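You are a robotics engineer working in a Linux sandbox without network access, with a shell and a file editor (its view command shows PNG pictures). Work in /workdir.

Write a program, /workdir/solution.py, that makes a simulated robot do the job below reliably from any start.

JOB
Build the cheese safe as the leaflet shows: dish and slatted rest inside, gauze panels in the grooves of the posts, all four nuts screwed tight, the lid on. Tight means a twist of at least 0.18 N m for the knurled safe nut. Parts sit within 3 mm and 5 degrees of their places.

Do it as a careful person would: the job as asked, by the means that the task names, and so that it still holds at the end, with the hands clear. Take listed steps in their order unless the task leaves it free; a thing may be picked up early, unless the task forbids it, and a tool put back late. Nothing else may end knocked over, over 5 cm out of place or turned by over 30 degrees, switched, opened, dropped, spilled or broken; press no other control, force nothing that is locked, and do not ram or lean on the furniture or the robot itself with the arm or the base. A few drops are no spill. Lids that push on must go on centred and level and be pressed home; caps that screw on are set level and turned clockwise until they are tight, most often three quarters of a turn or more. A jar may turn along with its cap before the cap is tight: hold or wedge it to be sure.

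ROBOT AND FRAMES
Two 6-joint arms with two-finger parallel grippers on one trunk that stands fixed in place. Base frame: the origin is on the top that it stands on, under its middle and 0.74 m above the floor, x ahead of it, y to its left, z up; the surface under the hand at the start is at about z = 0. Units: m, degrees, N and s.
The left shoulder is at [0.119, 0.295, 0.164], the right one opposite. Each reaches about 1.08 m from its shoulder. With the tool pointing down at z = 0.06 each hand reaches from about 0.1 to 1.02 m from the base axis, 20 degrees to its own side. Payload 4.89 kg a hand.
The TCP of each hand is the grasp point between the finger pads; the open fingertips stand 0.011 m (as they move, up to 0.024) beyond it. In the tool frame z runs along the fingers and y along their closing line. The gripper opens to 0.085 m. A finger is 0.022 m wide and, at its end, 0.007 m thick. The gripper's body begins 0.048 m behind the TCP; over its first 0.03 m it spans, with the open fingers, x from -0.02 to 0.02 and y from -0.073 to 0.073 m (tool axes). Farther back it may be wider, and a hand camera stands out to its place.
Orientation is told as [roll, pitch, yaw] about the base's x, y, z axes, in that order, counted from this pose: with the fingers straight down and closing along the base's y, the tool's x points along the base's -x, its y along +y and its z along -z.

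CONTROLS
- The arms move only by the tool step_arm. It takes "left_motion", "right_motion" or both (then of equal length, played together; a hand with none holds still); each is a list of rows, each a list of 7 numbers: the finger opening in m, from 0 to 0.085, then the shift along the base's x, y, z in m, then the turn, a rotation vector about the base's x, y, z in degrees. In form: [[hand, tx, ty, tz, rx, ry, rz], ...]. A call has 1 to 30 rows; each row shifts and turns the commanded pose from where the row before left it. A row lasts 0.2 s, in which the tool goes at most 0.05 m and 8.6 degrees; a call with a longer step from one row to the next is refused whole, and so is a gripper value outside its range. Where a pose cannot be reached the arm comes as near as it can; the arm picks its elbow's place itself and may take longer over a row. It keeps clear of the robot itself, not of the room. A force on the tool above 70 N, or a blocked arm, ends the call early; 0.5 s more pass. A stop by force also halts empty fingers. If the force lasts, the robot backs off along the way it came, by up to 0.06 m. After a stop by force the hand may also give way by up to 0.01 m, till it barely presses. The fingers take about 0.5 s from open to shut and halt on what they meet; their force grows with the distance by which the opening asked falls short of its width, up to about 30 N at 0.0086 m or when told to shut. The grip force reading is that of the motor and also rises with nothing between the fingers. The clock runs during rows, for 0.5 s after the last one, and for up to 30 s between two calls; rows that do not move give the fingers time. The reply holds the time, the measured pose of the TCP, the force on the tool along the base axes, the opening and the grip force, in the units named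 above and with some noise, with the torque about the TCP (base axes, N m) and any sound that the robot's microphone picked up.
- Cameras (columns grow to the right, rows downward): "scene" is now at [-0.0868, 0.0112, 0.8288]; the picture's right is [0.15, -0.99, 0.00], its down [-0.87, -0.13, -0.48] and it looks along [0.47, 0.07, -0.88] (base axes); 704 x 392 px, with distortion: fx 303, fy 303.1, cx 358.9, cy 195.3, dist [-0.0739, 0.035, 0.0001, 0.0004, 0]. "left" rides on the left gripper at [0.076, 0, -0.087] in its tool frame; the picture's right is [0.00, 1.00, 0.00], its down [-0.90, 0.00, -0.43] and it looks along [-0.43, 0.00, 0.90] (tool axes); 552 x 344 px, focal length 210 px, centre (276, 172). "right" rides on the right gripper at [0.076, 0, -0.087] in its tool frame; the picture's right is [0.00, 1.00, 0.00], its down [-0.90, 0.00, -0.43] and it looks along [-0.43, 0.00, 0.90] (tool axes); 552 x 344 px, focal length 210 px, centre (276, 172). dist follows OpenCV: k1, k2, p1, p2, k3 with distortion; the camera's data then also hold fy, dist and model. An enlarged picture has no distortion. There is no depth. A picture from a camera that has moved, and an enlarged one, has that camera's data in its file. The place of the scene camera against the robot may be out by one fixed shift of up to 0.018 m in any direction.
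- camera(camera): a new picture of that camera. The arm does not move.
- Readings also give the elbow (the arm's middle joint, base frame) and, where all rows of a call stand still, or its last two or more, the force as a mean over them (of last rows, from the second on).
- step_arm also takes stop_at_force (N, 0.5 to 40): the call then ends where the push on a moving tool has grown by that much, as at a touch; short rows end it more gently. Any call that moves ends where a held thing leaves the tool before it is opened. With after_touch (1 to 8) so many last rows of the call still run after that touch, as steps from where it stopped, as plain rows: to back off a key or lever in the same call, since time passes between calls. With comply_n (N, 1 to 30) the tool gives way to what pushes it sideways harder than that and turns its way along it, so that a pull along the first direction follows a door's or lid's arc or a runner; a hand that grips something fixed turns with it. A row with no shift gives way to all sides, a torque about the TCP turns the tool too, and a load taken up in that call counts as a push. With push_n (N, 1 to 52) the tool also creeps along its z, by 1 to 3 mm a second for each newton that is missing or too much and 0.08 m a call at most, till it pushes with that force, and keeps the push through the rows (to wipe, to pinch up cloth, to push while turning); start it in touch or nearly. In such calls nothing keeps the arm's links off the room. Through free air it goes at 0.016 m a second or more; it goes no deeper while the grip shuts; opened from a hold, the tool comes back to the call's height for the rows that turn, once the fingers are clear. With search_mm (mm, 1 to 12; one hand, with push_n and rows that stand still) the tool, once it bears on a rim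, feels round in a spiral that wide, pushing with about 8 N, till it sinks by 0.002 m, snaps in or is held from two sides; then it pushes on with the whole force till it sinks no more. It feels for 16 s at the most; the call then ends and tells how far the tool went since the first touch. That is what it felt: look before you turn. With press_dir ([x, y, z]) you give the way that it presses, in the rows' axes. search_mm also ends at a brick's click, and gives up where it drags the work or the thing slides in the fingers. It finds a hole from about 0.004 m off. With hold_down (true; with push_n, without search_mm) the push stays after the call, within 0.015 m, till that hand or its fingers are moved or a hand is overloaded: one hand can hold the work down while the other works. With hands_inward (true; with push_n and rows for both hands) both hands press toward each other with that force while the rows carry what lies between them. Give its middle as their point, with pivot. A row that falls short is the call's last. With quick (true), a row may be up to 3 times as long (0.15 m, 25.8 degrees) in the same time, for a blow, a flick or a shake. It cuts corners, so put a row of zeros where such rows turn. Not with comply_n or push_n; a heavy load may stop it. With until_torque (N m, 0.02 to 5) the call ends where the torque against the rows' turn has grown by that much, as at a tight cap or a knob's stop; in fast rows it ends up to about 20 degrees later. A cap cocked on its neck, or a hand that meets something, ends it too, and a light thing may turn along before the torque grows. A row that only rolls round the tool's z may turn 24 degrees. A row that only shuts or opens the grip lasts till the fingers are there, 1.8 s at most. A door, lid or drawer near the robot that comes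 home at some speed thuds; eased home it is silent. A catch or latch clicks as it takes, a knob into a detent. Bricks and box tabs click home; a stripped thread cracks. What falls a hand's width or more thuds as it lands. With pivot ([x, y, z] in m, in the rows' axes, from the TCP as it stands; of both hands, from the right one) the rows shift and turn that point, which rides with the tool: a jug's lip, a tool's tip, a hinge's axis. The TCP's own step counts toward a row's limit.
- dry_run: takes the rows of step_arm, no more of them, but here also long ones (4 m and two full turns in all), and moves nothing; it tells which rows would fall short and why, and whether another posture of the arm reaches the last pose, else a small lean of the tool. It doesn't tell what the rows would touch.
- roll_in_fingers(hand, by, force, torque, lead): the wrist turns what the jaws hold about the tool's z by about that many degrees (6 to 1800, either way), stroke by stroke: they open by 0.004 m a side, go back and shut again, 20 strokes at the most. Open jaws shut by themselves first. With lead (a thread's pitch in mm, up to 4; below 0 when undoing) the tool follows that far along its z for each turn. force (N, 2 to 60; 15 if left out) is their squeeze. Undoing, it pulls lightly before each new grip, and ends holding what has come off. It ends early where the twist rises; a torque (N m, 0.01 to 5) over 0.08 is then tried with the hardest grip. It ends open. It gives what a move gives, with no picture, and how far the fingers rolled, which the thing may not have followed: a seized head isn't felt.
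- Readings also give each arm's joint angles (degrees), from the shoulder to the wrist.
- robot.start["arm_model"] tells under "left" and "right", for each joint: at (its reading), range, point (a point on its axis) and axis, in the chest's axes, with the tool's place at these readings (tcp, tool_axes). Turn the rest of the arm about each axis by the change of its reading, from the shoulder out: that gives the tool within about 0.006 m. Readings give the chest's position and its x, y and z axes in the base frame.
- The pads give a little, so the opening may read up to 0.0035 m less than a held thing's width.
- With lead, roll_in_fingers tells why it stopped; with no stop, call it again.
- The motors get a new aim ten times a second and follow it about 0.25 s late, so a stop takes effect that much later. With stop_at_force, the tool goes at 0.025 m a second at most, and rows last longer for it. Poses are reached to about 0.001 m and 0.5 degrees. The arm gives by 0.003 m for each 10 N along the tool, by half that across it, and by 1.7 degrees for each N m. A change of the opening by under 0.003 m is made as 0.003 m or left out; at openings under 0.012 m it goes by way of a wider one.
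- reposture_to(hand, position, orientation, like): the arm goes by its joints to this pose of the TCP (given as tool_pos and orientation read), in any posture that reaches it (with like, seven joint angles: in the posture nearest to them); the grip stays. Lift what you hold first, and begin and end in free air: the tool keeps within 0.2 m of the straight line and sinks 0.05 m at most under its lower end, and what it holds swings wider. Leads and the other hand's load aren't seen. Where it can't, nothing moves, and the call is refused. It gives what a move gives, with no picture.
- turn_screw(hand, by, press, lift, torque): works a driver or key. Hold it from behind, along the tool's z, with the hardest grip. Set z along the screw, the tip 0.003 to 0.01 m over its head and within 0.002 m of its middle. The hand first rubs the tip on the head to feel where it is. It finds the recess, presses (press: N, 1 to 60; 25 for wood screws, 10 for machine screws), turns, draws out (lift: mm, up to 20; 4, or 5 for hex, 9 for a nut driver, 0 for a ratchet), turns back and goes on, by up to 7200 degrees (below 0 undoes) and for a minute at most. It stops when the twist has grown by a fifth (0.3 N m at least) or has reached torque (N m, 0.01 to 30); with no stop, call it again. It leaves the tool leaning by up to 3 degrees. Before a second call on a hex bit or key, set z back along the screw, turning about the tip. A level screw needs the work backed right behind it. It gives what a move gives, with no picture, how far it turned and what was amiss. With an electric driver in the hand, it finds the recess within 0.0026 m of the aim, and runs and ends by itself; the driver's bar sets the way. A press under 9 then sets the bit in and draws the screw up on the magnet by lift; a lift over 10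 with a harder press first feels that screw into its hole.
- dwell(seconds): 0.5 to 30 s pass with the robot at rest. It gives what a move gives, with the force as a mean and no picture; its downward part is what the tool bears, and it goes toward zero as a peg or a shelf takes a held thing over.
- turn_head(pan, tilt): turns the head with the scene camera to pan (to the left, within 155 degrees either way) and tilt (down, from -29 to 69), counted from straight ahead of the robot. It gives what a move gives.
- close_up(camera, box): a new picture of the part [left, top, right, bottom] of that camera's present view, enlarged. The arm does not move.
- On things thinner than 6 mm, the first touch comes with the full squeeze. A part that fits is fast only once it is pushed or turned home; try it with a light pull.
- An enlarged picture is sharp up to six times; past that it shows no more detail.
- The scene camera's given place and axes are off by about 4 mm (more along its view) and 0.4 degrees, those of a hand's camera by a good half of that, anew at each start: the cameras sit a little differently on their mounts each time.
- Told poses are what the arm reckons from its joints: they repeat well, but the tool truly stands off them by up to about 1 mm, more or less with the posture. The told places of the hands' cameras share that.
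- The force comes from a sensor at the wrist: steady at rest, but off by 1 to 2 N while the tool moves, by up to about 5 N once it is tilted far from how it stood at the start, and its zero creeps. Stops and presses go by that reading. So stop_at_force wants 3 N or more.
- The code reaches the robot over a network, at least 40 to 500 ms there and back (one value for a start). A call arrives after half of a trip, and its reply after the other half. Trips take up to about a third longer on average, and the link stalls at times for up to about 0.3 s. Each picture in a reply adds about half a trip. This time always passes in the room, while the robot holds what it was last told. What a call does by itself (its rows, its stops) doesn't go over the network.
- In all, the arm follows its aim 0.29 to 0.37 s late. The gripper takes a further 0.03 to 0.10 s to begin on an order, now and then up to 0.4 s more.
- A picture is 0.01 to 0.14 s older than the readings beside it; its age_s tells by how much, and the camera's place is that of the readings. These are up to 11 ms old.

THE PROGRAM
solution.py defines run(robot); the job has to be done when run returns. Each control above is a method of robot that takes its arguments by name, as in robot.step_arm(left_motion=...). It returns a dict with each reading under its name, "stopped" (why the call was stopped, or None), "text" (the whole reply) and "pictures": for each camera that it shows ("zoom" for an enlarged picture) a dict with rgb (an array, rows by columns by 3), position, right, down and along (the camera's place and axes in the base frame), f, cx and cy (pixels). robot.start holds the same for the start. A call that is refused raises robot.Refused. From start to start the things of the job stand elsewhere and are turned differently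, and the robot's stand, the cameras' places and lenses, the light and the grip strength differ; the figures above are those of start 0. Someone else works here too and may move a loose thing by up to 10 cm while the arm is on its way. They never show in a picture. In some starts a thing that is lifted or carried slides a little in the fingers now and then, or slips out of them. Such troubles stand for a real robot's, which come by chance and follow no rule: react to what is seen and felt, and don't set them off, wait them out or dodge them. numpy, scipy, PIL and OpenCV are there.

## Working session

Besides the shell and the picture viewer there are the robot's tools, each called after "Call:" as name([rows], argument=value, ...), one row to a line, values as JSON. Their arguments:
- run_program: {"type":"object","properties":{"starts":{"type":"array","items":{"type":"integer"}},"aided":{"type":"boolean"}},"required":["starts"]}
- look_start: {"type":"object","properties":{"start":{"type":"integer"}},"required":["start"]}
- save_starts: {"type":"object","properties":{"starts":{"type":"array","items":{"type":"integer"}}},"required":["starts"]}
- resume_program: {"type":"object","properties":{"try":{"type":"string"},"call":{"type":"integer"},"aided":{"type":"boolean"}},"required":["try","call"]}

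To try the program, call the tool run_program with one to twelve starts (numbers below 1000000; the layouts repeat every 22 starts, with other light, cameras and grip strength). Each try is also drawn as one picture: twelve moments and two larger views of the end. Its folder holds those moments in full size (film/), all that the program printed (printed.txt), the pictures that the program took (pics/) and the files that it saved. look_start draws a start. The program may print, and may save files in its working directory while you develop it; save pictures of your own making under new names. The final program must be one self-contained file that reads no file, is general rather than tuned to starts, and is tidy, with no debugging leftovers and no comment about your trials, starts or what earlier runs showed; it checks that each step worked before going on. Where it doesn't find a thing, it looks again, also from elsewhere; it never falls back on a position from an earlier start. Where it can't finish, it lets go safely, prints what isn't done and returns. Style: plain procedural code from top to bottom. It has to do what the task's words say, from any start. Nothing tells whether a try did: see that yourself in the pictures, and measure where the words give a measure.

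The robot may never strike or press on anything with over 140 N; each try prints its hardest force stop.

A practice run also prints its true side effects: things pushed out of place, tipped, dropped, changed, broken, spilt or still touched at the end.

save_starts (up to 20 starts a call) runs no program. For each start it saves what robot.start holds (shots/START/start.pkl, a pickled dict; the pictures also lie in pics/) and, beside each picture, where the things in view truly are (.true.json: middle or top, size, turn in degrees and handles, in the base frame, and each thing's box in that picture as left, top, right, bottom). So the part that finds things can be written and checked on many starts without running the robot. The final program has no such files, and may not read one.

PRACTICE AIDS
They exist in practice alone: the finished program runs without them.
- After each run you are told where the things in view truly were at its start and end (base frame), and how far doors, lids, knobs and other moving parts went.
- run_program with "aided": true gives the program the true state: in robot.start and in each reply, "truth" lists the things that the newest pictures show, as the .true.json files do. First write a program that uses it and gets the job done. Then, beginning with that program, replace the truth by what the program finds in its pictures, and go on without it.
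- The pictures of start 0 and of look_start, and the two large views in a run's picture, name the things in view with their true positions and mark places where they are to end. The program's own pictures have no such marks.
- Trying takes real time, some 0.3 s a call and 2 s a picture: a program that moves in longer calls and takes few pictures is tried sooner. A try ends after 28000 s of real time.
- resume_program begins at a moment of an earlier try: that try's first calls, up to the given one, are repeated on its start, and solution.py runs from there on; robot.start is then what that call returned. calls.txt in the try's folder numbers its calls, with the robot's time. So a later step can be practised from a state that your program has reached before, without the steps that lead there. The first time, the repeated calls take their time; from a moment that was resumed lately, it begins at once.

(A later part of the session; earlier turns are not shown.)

```bash
cd /workdir && ls -la && wc -l src/*.py exp/*.py && cat build.sh lg.sh ed.py
```

```text
total 316
drwxr-xr-x 10 agent agent  4096 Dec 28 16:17 .
drwxr-xr-x 22 root  root   4096 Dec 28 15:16 ..
drwxr-xr-x  2 agent agent  4096 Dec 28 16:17 __pycache__
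-rwxr-xr-x  1 agent agent   624 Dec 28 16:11 build.sh
-rw-r--r--  1 agent agent 65812 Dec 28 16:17 core.py
-rw-r--r--  1 agent agent 64222 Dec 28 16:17 core0.py
-rw-r--r--  1 agent agent  5019 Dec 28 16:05 dev.py
-rw-r--r--  1 agent agent   522 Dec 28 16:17 ed.py
drwxr-xr-x  2 agent agent  4096 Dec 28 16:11 exp
-rwxr-xr-x  1 agent agent   289 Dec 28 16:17 lg.sh
-rw-r--r--  1 agent agent  1990 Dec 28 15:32 lib0.py
-rw-r--r--  1 agent agent   674 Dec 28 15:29 mont.py
drwxr-xr-x  2 agent agent  4096 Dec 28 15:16 pics
drwxr-xr-x 32 agent agent  4096 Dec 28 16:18 runs
drwxr-xr-x 42 agent agent  4096 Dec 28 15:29 shots
-rw-r--r--  1 agent agent 66116 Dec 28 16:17 solution.py
drwxr-xr-x  2 agent agent  4096 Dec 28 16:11 src
drwxr-xr-x  3 agent agent  4096 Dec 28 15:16 start0
-rw-r--r--  1 agent agent   872 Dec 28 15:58 t1.py
-rw-r--r--  1 agent agent   913 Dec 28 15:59 t2.py
-rw-r--r--  1 agent agent  1292 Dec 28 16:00 t3.py
-rw-r--r--  1 agent agent  1853 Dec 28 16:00 t4.py
-rw-r--r--  1 agent agent  1169 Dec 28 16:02 t5.py
-rw-r--r--  1 agent agent  1379 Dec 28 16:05 t6.py
-rw-r--r--  1 agent agent   524 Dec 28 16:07 t7.py
-rw-r--r--  1 agent agent   955 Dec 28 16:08 t8.py
-rw-r--r--  1 agent agent   391 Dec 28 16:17 t9.py
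-rw-r--r--  1 agent agent  1486 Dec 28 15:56 t_col.py
-rw-r--r--  1 agent agent   996 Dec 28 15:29 tab.py
drwxr-xr-x  2 agent agent  4096 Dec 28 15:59 v
   93 src/a_head.py
  165 src/b_shapes.py
  264 src/c_arm.py
  347 src/d_see.py
  198 src/e_find.py
  183 src/f_hand.py
  121 src/g_steps.py
   33 exp/devlog.py
   21 exp/fine.py
    8 exp/s1.py
   20 exp/survey0.py
   21 exp/survey1.py
 1474 total
#!/bin/bash
# usage: build.sh [experiment file]; with CP=path/to/cp.pkl the state is embedded as BLOB. Without arguments: final file.
cat src/[a-y]_*.py > core0.py
cat core0.py exp/devlog.py | sed 's/^LOG = open("log.txt", "w")/import sys; LOG = sys.stdout/' > core.py
if [ -n "$1" ]; then
  cat core0.py exp/devlog.py "$@" > solution.py
  if [ -n "$CP" ]; then python3 -c "
import sys,base64,zlib
print('BLOB = %r' % base64.b64encode(zlib.compress(open('$CP','rb').read())))" >> solution.py; fi
else cat core0.py src/z_run.py | grep -v -E '^\s*(log|checkpoint)\(|# dev$' > solution.py; fi
python3 -m py_compile solution.py
#!/bin/bash
# lg.sh run start [from-pattern] : log without the fit lines
grep -v '   fit ' runs/$1_start$2/log.txt | sed -e 's/stopped in row/row/; s/the force on the tool changed by as much as was asked; the c[a-z]*/touch/' | awk -v p="$3" 'p==""||f||$0~p{f=1;print}' | cut -c1-${W:-200}
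def sub(f,a,b,n=1):
    p='/workdir/src/'+f; s=open(p).read()
    assert s.count(a)>=1,(f,a[:60],s.count(a))
    assert n!=1 or s.count(a)==1,(f,a[:60],s.count(a))
    open(p,'w').write(s.replace(a,b))
def func(f,name,new):
    """replace a top-level function"""
    import re
    p='/workdir/src/'+f; s=open(p).read()
    a=s.index('def '+name+'('); m=re.search(r'\n\n\n(?=\S)|\n*\Z',s[a:])
    b=a+m.start()
    if new.strip(): s=s[:a]+new.strip('\n')+s[b:]
    else: s=s[:a]+s[b:].lstrip('\n')
    open(p,'w').write(s)
```

```bash
cd /workdir && cat src/a_head.py src/b_shapes.py src/c_arm.py
```

```text
"""Builds the cheese safe: dish, rest, posts, panels, top frame, nuts and lid, in the leaflet's order.

Every part is found and measured with the hand cameras by fitting its known edges to the pictures.
Poses are 4 x 4 matrices in the base frame; lengths are in metres and angles in degrees.
"""
import cv2
import numpy as np
from scipy.spatial.transform import Rotation

HANDS = ("left", "right")
OTHER = {"left": "right", "right": "left"}
SIDE = {"left": 1.0, "right": -1.0}
X, Y, Z = np.eye(3)
DOWN = np.diag([-1.0, 1.0, -1.0])
OPEN = 0.085

# The state of the job: the robot, its last readings, and the things as they were last seen.
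now = {}
things = {}


class Trouble(Exception):
    """A step could not be done."""


# ---------------------------------------------------------------- poses

def unit(v):
    v = np.asarray(v, float)
    return v / np.maximum(np.linalg.norm(v, axis=-1, keepdims=True), 1e-12)


def turn(vector):
    return Rotation.from_rotvec(np.asarray(vector, float), degrees=True).as_matrix()


def turn_vector(R):
    return Rotation.from_matrix(R).as_rotvec(degrees=True)


def pose(position=(0, 0, 0), R=None, yaw=0.0):
    T = np.eye(4)
    T[:3, :3] = turn(yaw * Z) if R is None else R
    T[:3, 3] = position
    return T


def inverse(T):
    return pose(-T[:3, :3].T @ T[:3, 3], T[:3, :3].T)


def apply(T, points):
    return np.asarray(points, float) @ T[:3, :3].T + T[:3, 3]


def shifted(T, by):
    return pose(T[:3, 3] + by, T[:3, :3])


def raised(T, by):
    return shifted(T, by * Z)


def wrap(angle, period=360.0):
    return (angle + period / 2) % period - period / 2


def yaw_of(T):
    return np.degrees(np.arctan2(T[1, 0], T[0, 0]))


def tilt_of(T):
    return np.degrees(np.arccos(np.clip(T[2, 2], -1, 1)))


def swing(a, b):
    """The shortest turn that takes the direction a to b."""
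    axis = np.cross(a, b)
    if np.linalg.norm(axis) < 1e-9:
        axis = np.cross(a, Y if abs(a[1]) < 0.9 else X)
    return turn(unit(axis) * np.degrees(np.arctan2(np.linalg.norm(np.cross(a, b)), np.dot(a, b))))


def pointing(yaw, lean=0.0):
    """Tool axes for fingers down; a positive lean moves the wrist away from the camera's side."""
    return turn(yaw * Z) @ turn(lean * Y) @ DOWN


def apart(A, B):
    """The distance and the angle between two poses."""
    return np.linalg.norm(A[:3, 3] - B[:3, 3]), np.linalg.norm(turn_vector(A[:3, :3] @ B[:3, :3].T))


# ---------------------------------------------------------------- the parts of the kit
# A part's origin is the middle of its underside. Its solids are boxes and upright cylinders; its
# edges are what the cameras fit: straight lines, level rings, and the outlines of round barrels.

BASE_TOP, SEAT, ROD_TOP = 0.020, 0.014, 0.159
CORNERS = [(0.095, 0.062), (-0.095, 0.062), (-0.095, -0.062), (0.095, -0.062)]
POST_H, PANEL_H, FRAME_H, NUT_H, DISH_H, REST_H = 0.116, 0.109, 0.012, 0.017, 0.019, 0.044
LID_PLUG, TRAY_TOP = 0.009, 0.008


def box(x, y, hx, hy, z0, z1):
    return [x, y, (z0 + z1) / 2, hx, hy, (z1 - z0) / 2, 0]


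def cylinder(x, y, radius, z0, z1):
    return [x, y, (z0 + z1) / 2, radius, radius, (z1 - z0) / 2, 1]


def outline(points):
    return [(points[i - 1], points[i]) for i in range(len(points))]


def rectangle(x, y, hx, hy, z):
    return outline([(x + a * hx, y + b * hy, z) for a, b in ((1, 1), (-1, 1), (-1, -1), (1, -1))])


def box_edges(x, y, hx, hy, z0, z1):
    uprights = [((x + a * hx, y + b * hy, z0), (x + a * hx, y + b * hy, z1)) for a in (-1, 1) for b in (-1, 1)]
    return rectangle(x, y, hx, hy, z0) + rectangle(x, y, hx, hy, z1) + uprights


def skin(solids, count=160):
    """Points scattered over the faces of these solids."""
    chance = np.random.default_rng(0)
    solids = np.array(solids, float)
    areas = solids[:, [4, 3, 3]] * solids[:, [5, 5, 4]] * (1, 1, 3)
    which, axis = np.divmod(chance.choice(areas.size, count, p=areas.ravel() / areas.sum()), 3)
    local = chance.uniform(-0.8, 0.8, (count, 3))
    local[np.arange(count), axis] = chance.choice((-1, 1), count)
    is_round = solids[which, 6] > 0
    local[is_round, :2] = unit(local[is_round, :2]) * np.where(axis[is_round] == 2, 0.65, 1.0)[:, None]
    return solids[which, :3] + local * solids[which, 3:6]


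def shape(solids, lines=(), rings=(), barrels=(), spacing=0.003, colour=None, painted=None):
    points, tangents = [np.zeros((0, 3))], [np.zeros((0, 3))]
    for a, b in lines:
        a, b = np.array(a), np.array(b)
        length = np.linalg.norm(b - a)
        count = int(np.clip(length / spacing, 3, 24))
        margin = min(0.0015 / length, 0.3)
        points.append(a + np.linspace(margin, 1 - margin, count)[:, None] * (b - a))
        tangents.append(np.tile(unit(b - a), (count, 1)))
    for x, y, radius, z in rings:
        a = np.linspace(0, 2 * np.pi, int(np.clip(2 * np.pi * radius / spacing, 16, 48)), endpoint=False)
        points.append(np.c_[x + radius * np.cos(a), y + radius * np.sin(a), 0 * a + z])
        tangents.append(np.c_[-np.sin(a), np.cos(a), 0 * a])
    return {"solids": np.array(solids, float), "points": np.vstack(points), "tangents": np.vstack(tangents),
            "barrels": list(barrels), "colour": colour, "faces": skin(painted or solids)}


def merged(parts):
    """One shape of several parts that stand square to each other; the first of them gives its colour."""
    solids, points, tangents, barrels, faces = [], [], [], [], []
    for kind, T in parts:
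        model = SHAPES[kind]
        sizes = model["solids"][:, [4, 3, 5, 6] if abs(T[0, 1]) > 0.7 else [3, 4, 5, 6]]
        solids.append(np.c_[apply(T, model["solids"][:, :3]), sizes])
        points.append(apply(T, model["points"]))
        tangents.append(model["tangents"] @ T[:3, :3].T)
        barrels += [(x + T[0, 3], y + T[1, 3], r, z0 + T[2, 3], z1 + T[2, 3]) for x, y, r, z0, z1 in model["barrels"]]
        if model["colour"] == SHAPES[parts[0][0]]["colour"]:
            faces.append(apply(T, model["faces"]))
    return {"solids": np.vstack(solids), "points": np.vstack(points), "tangents": np.vstack(tangents),
            "barrels": barrels, "colour": SHAPES[parts[0][0]]["colour"], "faces": np.vstack(faces)}


def base_shape():
    lines = rectangle(0, 0, 0.1148, 0.0818, BASE_TOP - 0.0003)
    for x, y in CORNERS:
        lines += rectangle(x, y, 0.0126, 0.0126, BASE_TOP)
    for x in (-0.068, 0.068):
        lines += rectangle(x, 0, 0.0055, 0.0446, BASE_TOP)
    rods = [cylinder(x, y, 0.003, SEAT, ROD_TOP) for x, y in CORNERS]
    plate = [box(0, 0, 0.115, 0.082, 0, BASE_TOP)]
    return shape(plate + rods, lines, [(0, 0, 0.0216, BASE_TOP)], [(x, y, 0.003, 0.10, 0.153) for x, y in CORNERS],
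                 spacing=0.004, colour="wood", painted=plate)


def dish_shape():
    rim = [cylinder(0.0196 * np.cos(a), 0.0196 * np.sin(a), 0.0008, DISH_H - 0.0005, DISH_H) for a in np.arange(24) * np.pi / 12]
    return shape([cylinder(0, 0, 0.021, 0, DISH_H)], rings=[(0, 0, 0.0208, DISH_H), (0, 0, 0.0183, DISH_H), (0, 0, 0.0205, 0.001)],
                 barrels=[(0, 0, 0.021, 0.003, 0.016)], spacing=0.002, colour="white", painted=rim)


def rest_shape():
    solids, lines = [], []
    for y in (0, -0.036, 0.036):
        solids.append(box(0, y, 0.078, 0.009, 0.036, REST_H))
        lines += box_edges(0, y, 0.0778, 0.0089, 0.0362, REST_H - 0.0002)
    for x in (-0.068, 0.068):
        solids.append(box(x, 0, 0.005, 0.044, 0, 0.036))
        lines += box_edges(x, 0, 0.0049, 0.0438, 0.0002, 0.0358)
    return shape(solids, lines, spacing=0.004, colour="wood")


def post_shape():
    """The grooves face along +x and +y."""
    w, g, d = 0.0118, 0.0035, 0.007
    plan = [(-w, -w), (w, -w), (w, -g), (d, -g), (d, g), (w, g), (w, w), (g, w), (g, d), (-g, d), (-g, w), (-w, w)]
    lines = outline([(x, y, POST_H - 0.0003) for x, y in plan])
    lines += [(a, b) for a, b in outline([(x, y, 0.0003) for x, y in plan]) if w in np.abs(np.add(a, b) / 2)]
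    lines += [((x, y, 0.002), (x, y, POST_H - 0.002)) for x, y in plan if w in (abs(x), abs(y))]
    return shape([box(0, 0, 0.012, 0.012, 0, POST_H)], lines, [(0, 0, 0.0036, POST_H)], spacing=0.0015, colour="wood")


def panel_shape(length):
    h, stile, rail = length / 2, 0.016, 0.014
    lines = box_edges(0, 0, h - 0.0002, 0.0028, 0.0002, PANEL_H - 0.0002)
    for y in (-0.003, 0.003):
        lines += outline([(h - stile, y, rail), (stile - h, y, rail), (stile - h, y, PANEL_H - rail), (h - stile, y, PANEL_H - rail)])
    bars = [box(s * (h - stile / 2), 0, stile / 2, 0.003, 0, PANEL_H) for s in (-1, 1)]
    bars += [box(0, 0, h, 0.003, z, z + rail) for z in (0, PANEL_H - rail)]
    return shape([box(0, 0, h, 0.003, 0, PANEL_H)], lines, colour="green", painted=bars)


def frame_shape():
    solids = [box(0, y, 0.113, 0.0175, 0, FRAME_H) for y in (-0.0625, 0.0625)]
    solids += [box(x, 0, 0.019, 0.045, 0, FRAME_H) for x in (-0.094, 0.094)]
    lines = box_edges(0, 0, 0.1128, 0.0798, 0.0002, FRAME_H - 0.0002) + box_edges(0, 0, 0.075, 0.045, 0, FRAME_H)
    return shape(solids, lines, [(x, y, 0.0036, FRAME_H) for x, y in CORNERS], spacing=0.004, colour="wood")


def nut_shape():
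    rings = [(0.0124, NUT_H), (0.0131, 0.0158), (0.0131, 0.0052), (0.0097, 0), (0.0043, NUT_H), (0.0043, 0)]
    return shape([cylinder(0, 0, 0.0132, 0.005, NUT_H), cylinder(0, 0, 0.0097, 0, 0.005)], rings=[(0, 0, *ring) for ring in rings],
                 barrels=[(0, 0, 0.0133, 0.006, 0.015), (0, 0, 0.0097, 0.001, 0.004)], spacing=0.0015, colour="brass")


def lid_shape():
    plate, plug = box(0, 0, 0.081, 0.051, LID_PLUG, 0.014), box(0, 0, 0.074, 0.044, 0, LID_PLUG)
    knob = [cylinder(0, 0, 0.013, 0.028, 0.044), cylinder(0, 0, 0.008, 0.014, 0.028)]
    return shape([plate, plug] + knob, box_edges(0, 0, 0.0808, 0.0508, LID_PLUG + 0.0002, 0.0138), [(0, 0, 0.011, 0.014)],
                 [(0, 0, 0.013, 0.030, 0.040)], spacing=0.004, colour="green", painted=[plate])


SHAPES = {
    "base": base_shape(), "dish": dish_shape(), "rest": rest_shape(), "post": post_shape(), "long": panel_shape(0.175),
    "short": panel_shape(0.109), "frame": frame_shape(), "nut": nut_shape(), "lid": lid_shape(),
    "tray": shape([box(0, 0, 0.14, 0.135, 0, TRAY_TOP)]),
    "leaflet": shape([box(0.025 * k, 0, 0.0125, 0.22, 0, 0.036 * (k + 1)) for k in range(8)]),
    "beyond": shape([box(0.25, 0, 0.25, 0.6, -0.1, 0.155)]),
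    "mast": shape([cylinder(0, 0, 0.075, 0, 0.9)]),
}

# How the panels and posts stand in their rack.
RACK = [("long", pose((x, 0, TRAY_TOP), yaw=90)) for x in (0.045, 0.11)]
RACK += [("short", pose((-0.025, y, TRAY_TOP), yaw=90)) for y in (-0.069, 0.069)]
RACK += [("post", pose((-0.105, y, TRAY_TOP), yaw=90)) for y in (-0.099, -0.033, 0.033, 0.099)]
SHAPES["rack"] = merged(RACK)


def note(name, kind, T):
    things[name] = {"kind": kind, "pose": T}

# ---------------------------------------------------------------- the arms' shape and clearance

WRIST, OFFSET, UPPER, FORE, SHOULDER_Z = 0.2423, 0.134, 0.425, 0.392, 0.164
ROLL_LIMIT = 171.0


def tip_reach(width):
    """How far the fingertips stand beyond the TCP at this opening."""
    return 0.0244 - 0.0572 * (1 - np.sqrt(1 - (width / 0.1144 - 0.087) ** 2))


def posture(hand, T):
    """Where the arm's joints stand for this tool pose, or None when it is out of reach."""
    side, foot = SIDE[hand], now["foot"][hand]
    wrist = T[:3, 3] - WRIST * T[:3, 2]
    span = np.hypot(*(wrist - foot)[:2])
    if span < OFFSET + 0.012:
        return None
    pan = np.arctan2(wrist[1] - foot[1], wrist[0] - foot[0]) + side * np.arcsin(OFFSET / span)
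    out, across = np.array([np.cos(pan), np.sin(pan), 0]), np.array([-np.sin(pan), np.cos(pan), 0])
    link = np.cross(T[:3, 2], across)
    if np.linalg.norm(link) < 0.3:
        return None
    link = unit(link)
    heel = wrist - 0.1 * link
    r, h = (heel - foot) @ out, heel[2] - SHOULDER_Z
    reach = np.hypot(r, h)
    if not 0.15 < reach < 0.80:
        return None
    lift = np.arctan2(h, r) + np.arccos((UPPER ** 2 + reach ** 2 - FORE ** 2) / (2 * UPPER * reach))
    if not -15 < np.degrees(lift) < 170:
        return None
    shoulder = foot + SHOULDER_Z * Z
    return {"pan": np.degrees(pan), "inward": -side * across, "shoulder": shoulder, "wrist": wrist, "heel": heel,
            "elbow": shoulder + UPPER * (np.cos(lift) * out + np.sin(lift) * Z),
            "roll": np.degrees(np.arctan2(-link @ T[:3, 1], -link @ T[:3, 0]))}


def beads(a, b, radius, count):
    """Spheres in a row, each as x, y, z and radius."""
    return np.c_[np.linspace(a, b, count), np.full(count, radius)]


def hand_spheres(width):
    tip, w = tip_reach(width), width / 2
    spheres = [beads((0, 0, -0.24), (0, 0, -0.12), 0.041, 6), beads((0, -0.02, -0.085), (0, 0.02, -0.085), 0.026, 3),
               beads((0, -0.008, -0.066), (0, 0.008, -0.066), 0.02, 2), beads((-0.045, 0, -0.103), (0.08, 0, -0.1), 0.021, 6)]
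    for s in (-1, 1):
        for x in (-0.0075, 0, 0.0075):
            spheres.append(beads((x, s * (w + 0.0035), tip - 0.0035), (x, s * (w + 0.0035), tip - 0.009), 0.0037, 2))
        for x in (-0.005, 0.005):
            spheres.append(beads((x, s * (w + 0.0063), tip - 0.012), (x, s * (w + 0.0063), tip - 0.04), 0.0068, 5))
            spheres.append(beads((x, s * (w + 0.018), tip - 0.052), (x, s * (0.054 + 0.1 * w), -0.058 - 0.5 * w), 0.013, 4))
    return np.vstack(spheres)


def moved(T, spheres):
    return np.c_[apply(T, spheres[:, :3]), spheres[:, 3]]


def arm_spheres(p):
    """The shoulder with the upper arm, and the rest of the arm up to the wrist."""
    s, e, n = p["shoulder"], p["elbow"], p["inward"]
    upper = [beads(s, s + 0.155 * n, 0.062, 7), beads(s + 0.138 * n, e + 0.138 * n, 0.052, 12),
             beads(s - 0.12 * Z, s - 0.04 * Z, 0.072, 3)]
    lower = [beads(e + 0.15 * n, e, 0.062, 4), beads(e, p["heel"] - 0.127 * n, 0.043, 12),
             beads(p["heel"] - 0.15 * n, p["heel"], 0.044, 5), beads(p["heel"], p["wrist"], 0.046, 4)]
    return np.vstack(upper), np.vstack(lower)


def part_spheres(kind):
    """Spheres that fill a part's solids."""
    spheres = []
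    for solid in SHAPES[kind]["solids"]:
        radius = min(solid[3:6].min(), 0.012)
        half = solid[3:6] - radius
        axes = [np.linspace(-h, h, int(np.ceil(2 * h / 0.016)) + 1) for h in half]
        grid = np.stack(np.meshgrid(*axes), -1).reshape(-1, 3)
        if solid[6]:
            grid = grid[np.hypot(grid[:, 0], grid[:, 1]) < half[0] + 1e-6]
        spheres.append(np.c_[grid + solid[:3], np.full(len(grid), radius)])
    return np.vstack(spheres)


def sphere_gap(a, b):
    return (np.linalg.norm(a[:, None, :3] - b[None, :, :3], axis=2) - a[:, 3:] - b[:, 3]).min()


def placed(solids, T):
    """Solids at a pose: their axes, middles, half sizes, and which of them are round."""
    return np.tile(T[:3, :3], (len(solids), 1, 1)), apply(T, solids[:, :3]), solids[:, 3:6], solids[:, 6] > 0


def solids_of(names):
    each = [placed(SHAPES[things[name]["kind"]]["solids"], things[name]["pose"]) for name in names]
    return [np.concatenate(column) for column in zip(placed(np.zeros((0, 7)), np.eye(4)), *each)]


def solid_gap(spheres, solids):
    axes, middle, half, is_round = solids
    if not len(middle):
        return 1.0
    local = np.abs((spheres[None, :, :3] - middle[:, None]) @ axes)
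    local[is_round, :, 0] = np.hypot(local[is_round, :, 0], local[is_round, :, 1])
    local[is_round, :, 1] = -1
    out = local - half[:, None]
    return (np.linalg.norm(np.maximum(out, 0), axis=2) + np.minimum(out.max(2), 0) - spheres[:, 3]).min()


def clearance(hand, poses, width=None, ignore=(), load=True):
    """The least gap between the arm, with what it holds, and everything else, over these poses."""
    held = now["held"][hand]
    solids = solids_of([n for n in things if n not in ignore and n not in [h and h["name"] for h in now["held"].values()]])
    mine = hand_spheres(now["width"][hand] if width is None else width)
    cargo = moved(held["pose"], part_spheres(things[held["name"]]["kind"])) if held and load else np.zeros((0, 4))
    other = OTHER[hand]
    others = moved(tool(other), hand_spheres(OPEN))
    if posture(other, tool(other)):
        others = np.vstack([others, *arm_spheres(posture(other, tool(other)))])
    least = 1.0
    for T in poses:
        p = posture(hand, T)
        if p is None or abs(p["roll"]) > ROLL_LIMIT:
            return -1.0
        upper, lower = arm_spheres(p)
        end = moved(T, np.vstack([mine, cargo]))
        everything = np.vstack([upper[:-3], lower, end])
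        least = min(least, solid_gap(everything, solids), sphere_gap(end, upper) - 0.005,
                    sphere_gap(everything, others) - 0.02)
        if least < -0.005:
            break
    return least


# ---------------------------------------------------------------- moving

def take_in(reply):
    if "left_tool_pos" in reply:
        now["reply"] = reply
        for hand, held in now["held"].items():
            if held:
                things[held["name"]]["pose"] = tool(hand) @ held["pose"]
    return reply


def tool(hand):
    reply = now["reply"]
    R = Rotation.from_euler("xyz", reply[hand + "_orientation"], degrees=True).as_matrix()
    return pose(reply[hand + "_tool_pos"], R @ DOWN)


def opening(hand):
    return now["reply"][hand + "_grip_width"]


def force(hand):
    return np.array(now["reply"][hand + "_force"])


def send(hand, poses, still=2, **options):
    """Plays the poses as rows, from where the tool stands. Returns False when the call was stopped."""
    rows, last = [], tool(hand)
    for T in poses:
        rows.append([now["grip"][hand], *(T[:3, 3] - last[:3, 3]), *turn_vector(T[:3, :3] @ last[:3, :3].T)])
        last = T
    rows += [[now["grip"][hand], 0, 0, 0, 0, 0, 0]] * still
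    for first in range(0, len(rows), 30):
        motion = [[float(v) for v in row] for row in rows[first:first + 30]]
        if take_in(now["robot"].step_arm(**{hand + "_motion": motion}, **options))["stopped"]:
            log("STOP", now["reply"]["stopped"][:90], state(hand))
            return False
    return True


def paced(curve, step, angle, ease=True):
    """Poses along a curve on 0 to 1, at most this far apart, with a soft start and end."""
    marks = np.linspace(0, 1, 13)
    probes = [curve(t) for t in marks]
    cost = [max(d / step, a / angle, 1e-9) for d, a in (apart(A, B) for A, B in zip(probes, probes[1:]))]
    total = np.r_[0, np.cumsum(cost)]
    count = int(np.ceil(total[-1]))
    weights = [0.5] + [1.0] * (count - 1) + [0.5] if ease and total[-1] > 0.5 else [1.0] * count
    return [curve(t) for t in np.interp(np.cumsum(weights) / sum(weights) * total[-1], total, marks)]


def line(A, B, step=0.04, angle=7.5, ease=True):
    spin = turn_vector(B[:3, :3] @ A[:3, :3].T)
    return paced(lambda t: pose(A[:3, 3] + t * (B[:3, 3] - A[:3, 3]), turn(t * spin) @ A[:3, :3]), step, angle, ease)


def arc(hand, A, B):
    """The way from A to B round the arm's foot, turning the hand the way that its last joint allows."""
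    foot, ends = now["foot"][hand], []
    for T in (A, B):
        p = posture(hand, T)
        if p is None:
            return None
        upright = swing(T[:3, 2], -Z) @ T[:3, :3] @ DOWN
        guess = p["pan"] + p["roll"]
        yaw = guess + wrap(yaw_of(upright) - guess)
        x, y, _ = p["wrist"] - foot
        ends.append(np.r_[np.hypot(x, y), np.arctan2(y, x), T[2, 3], yaw, turn_vector(turn(-yaw * Z) @ T[:3, :3] @ DOWN)])

    def curve(t):
        v = ends[0] + t * (ends[1] - ends[0])
        R = turn(v[3] * Z) @ turn(v[4:]) @ DOWN
        place = foot + v[0] * np.array([np.cos(v[1]), np.sin(v[1]), 0]) + WRIST * R[:, 2]
        return pose((place[0], place[1], v[2]), R)
    return paced(curve, 0.045, 8.2)


def route(hand, goal, start=None):
    """The lowest clear way to the goal: up, across and down. None when there is none."""
    start = tool(hand) if start is None else start
    ends = min(clearance(hand, [start]), clearance(hand, [goal]))
    if clearance(hand, [goal]) < 0:
        return None
    need = min(0.015, ends - 0.002)
    low, high = sorted((start[2, 3], goal[2, 3]))
    heights = [(start[2, 3], goal[2, 3])] + [(max(z, start[2, 3]), max(z, goal[2, 3])) for z in np.arange(low + 0.04, 0.5, 0.04)]
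    for za, zb in heights:
        A, B = raised(start, za - start[2, 3]), raised(goal, zb - goal[2, 3])
        across = arc(hand, A, B)
        if across is None:
            continue
        way = (line(start, A) if za > start[2, 3] else []) + across + (line(B, goal) if zb > goal[2, 3] else [])
        halves = [pose((P[:3, 3] + Q[:3, 3]) / 2, Q[:3, :3]) for P, Q in zip([A] + across, across)]
        if clearance(hand, way) >= need and clearance(hand, halves) >= need:
            return way
    return None


def travel(hand, goal, way=None):
    way = way or route(hand, goal)
    if way is None:
        raise Trouble("the %s arm has no clear way" % hand)
    arrived = send(hand, way)
    distance, angle = apart(tool(hand), goal)
    if not arrived or distance > 0.006 or angle > 2.5:
        raise Trouble("the %s arm did not arrive" % hand)


def creep(hand, goal, step=0.001, limit=4.0):
    """Moves in a straight line. Returns False where the tool touched something on the way."""
    return send(hand, line(tool(hand), goal, step, 1.0, ease=False), stop_at_force=limit)


def set_grip(hand, width):
    now["grip"][hand] = float(np.clip(width, 0, OPEN))
    send(hand, [], still=1)
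    now["width"][hand] = opening(hand)


def begin(robot):
    things.clear()
    SHAPES["safe"] = SHAPES["base"]
    now.clear()
    now.update(robot=robot, reply=robot.start, held=dict.fromkeys(HANDS), grip=dict.fromkeys(HANDS, OPEN),
               width=dict.fromkeys(HANDS, OPEN), mount={hand: np.eye(4) for hand in HANDS}, built={})
    chest = np.array(robot.start["chest position"]) * (1, 1, 0)
    now["foot"] = {hand: chest + robot.start["arm_model"][hand]["point"][0] for hand in HANDS}
    note("mast", "mast", pose(chest - 0.02 * X))
```

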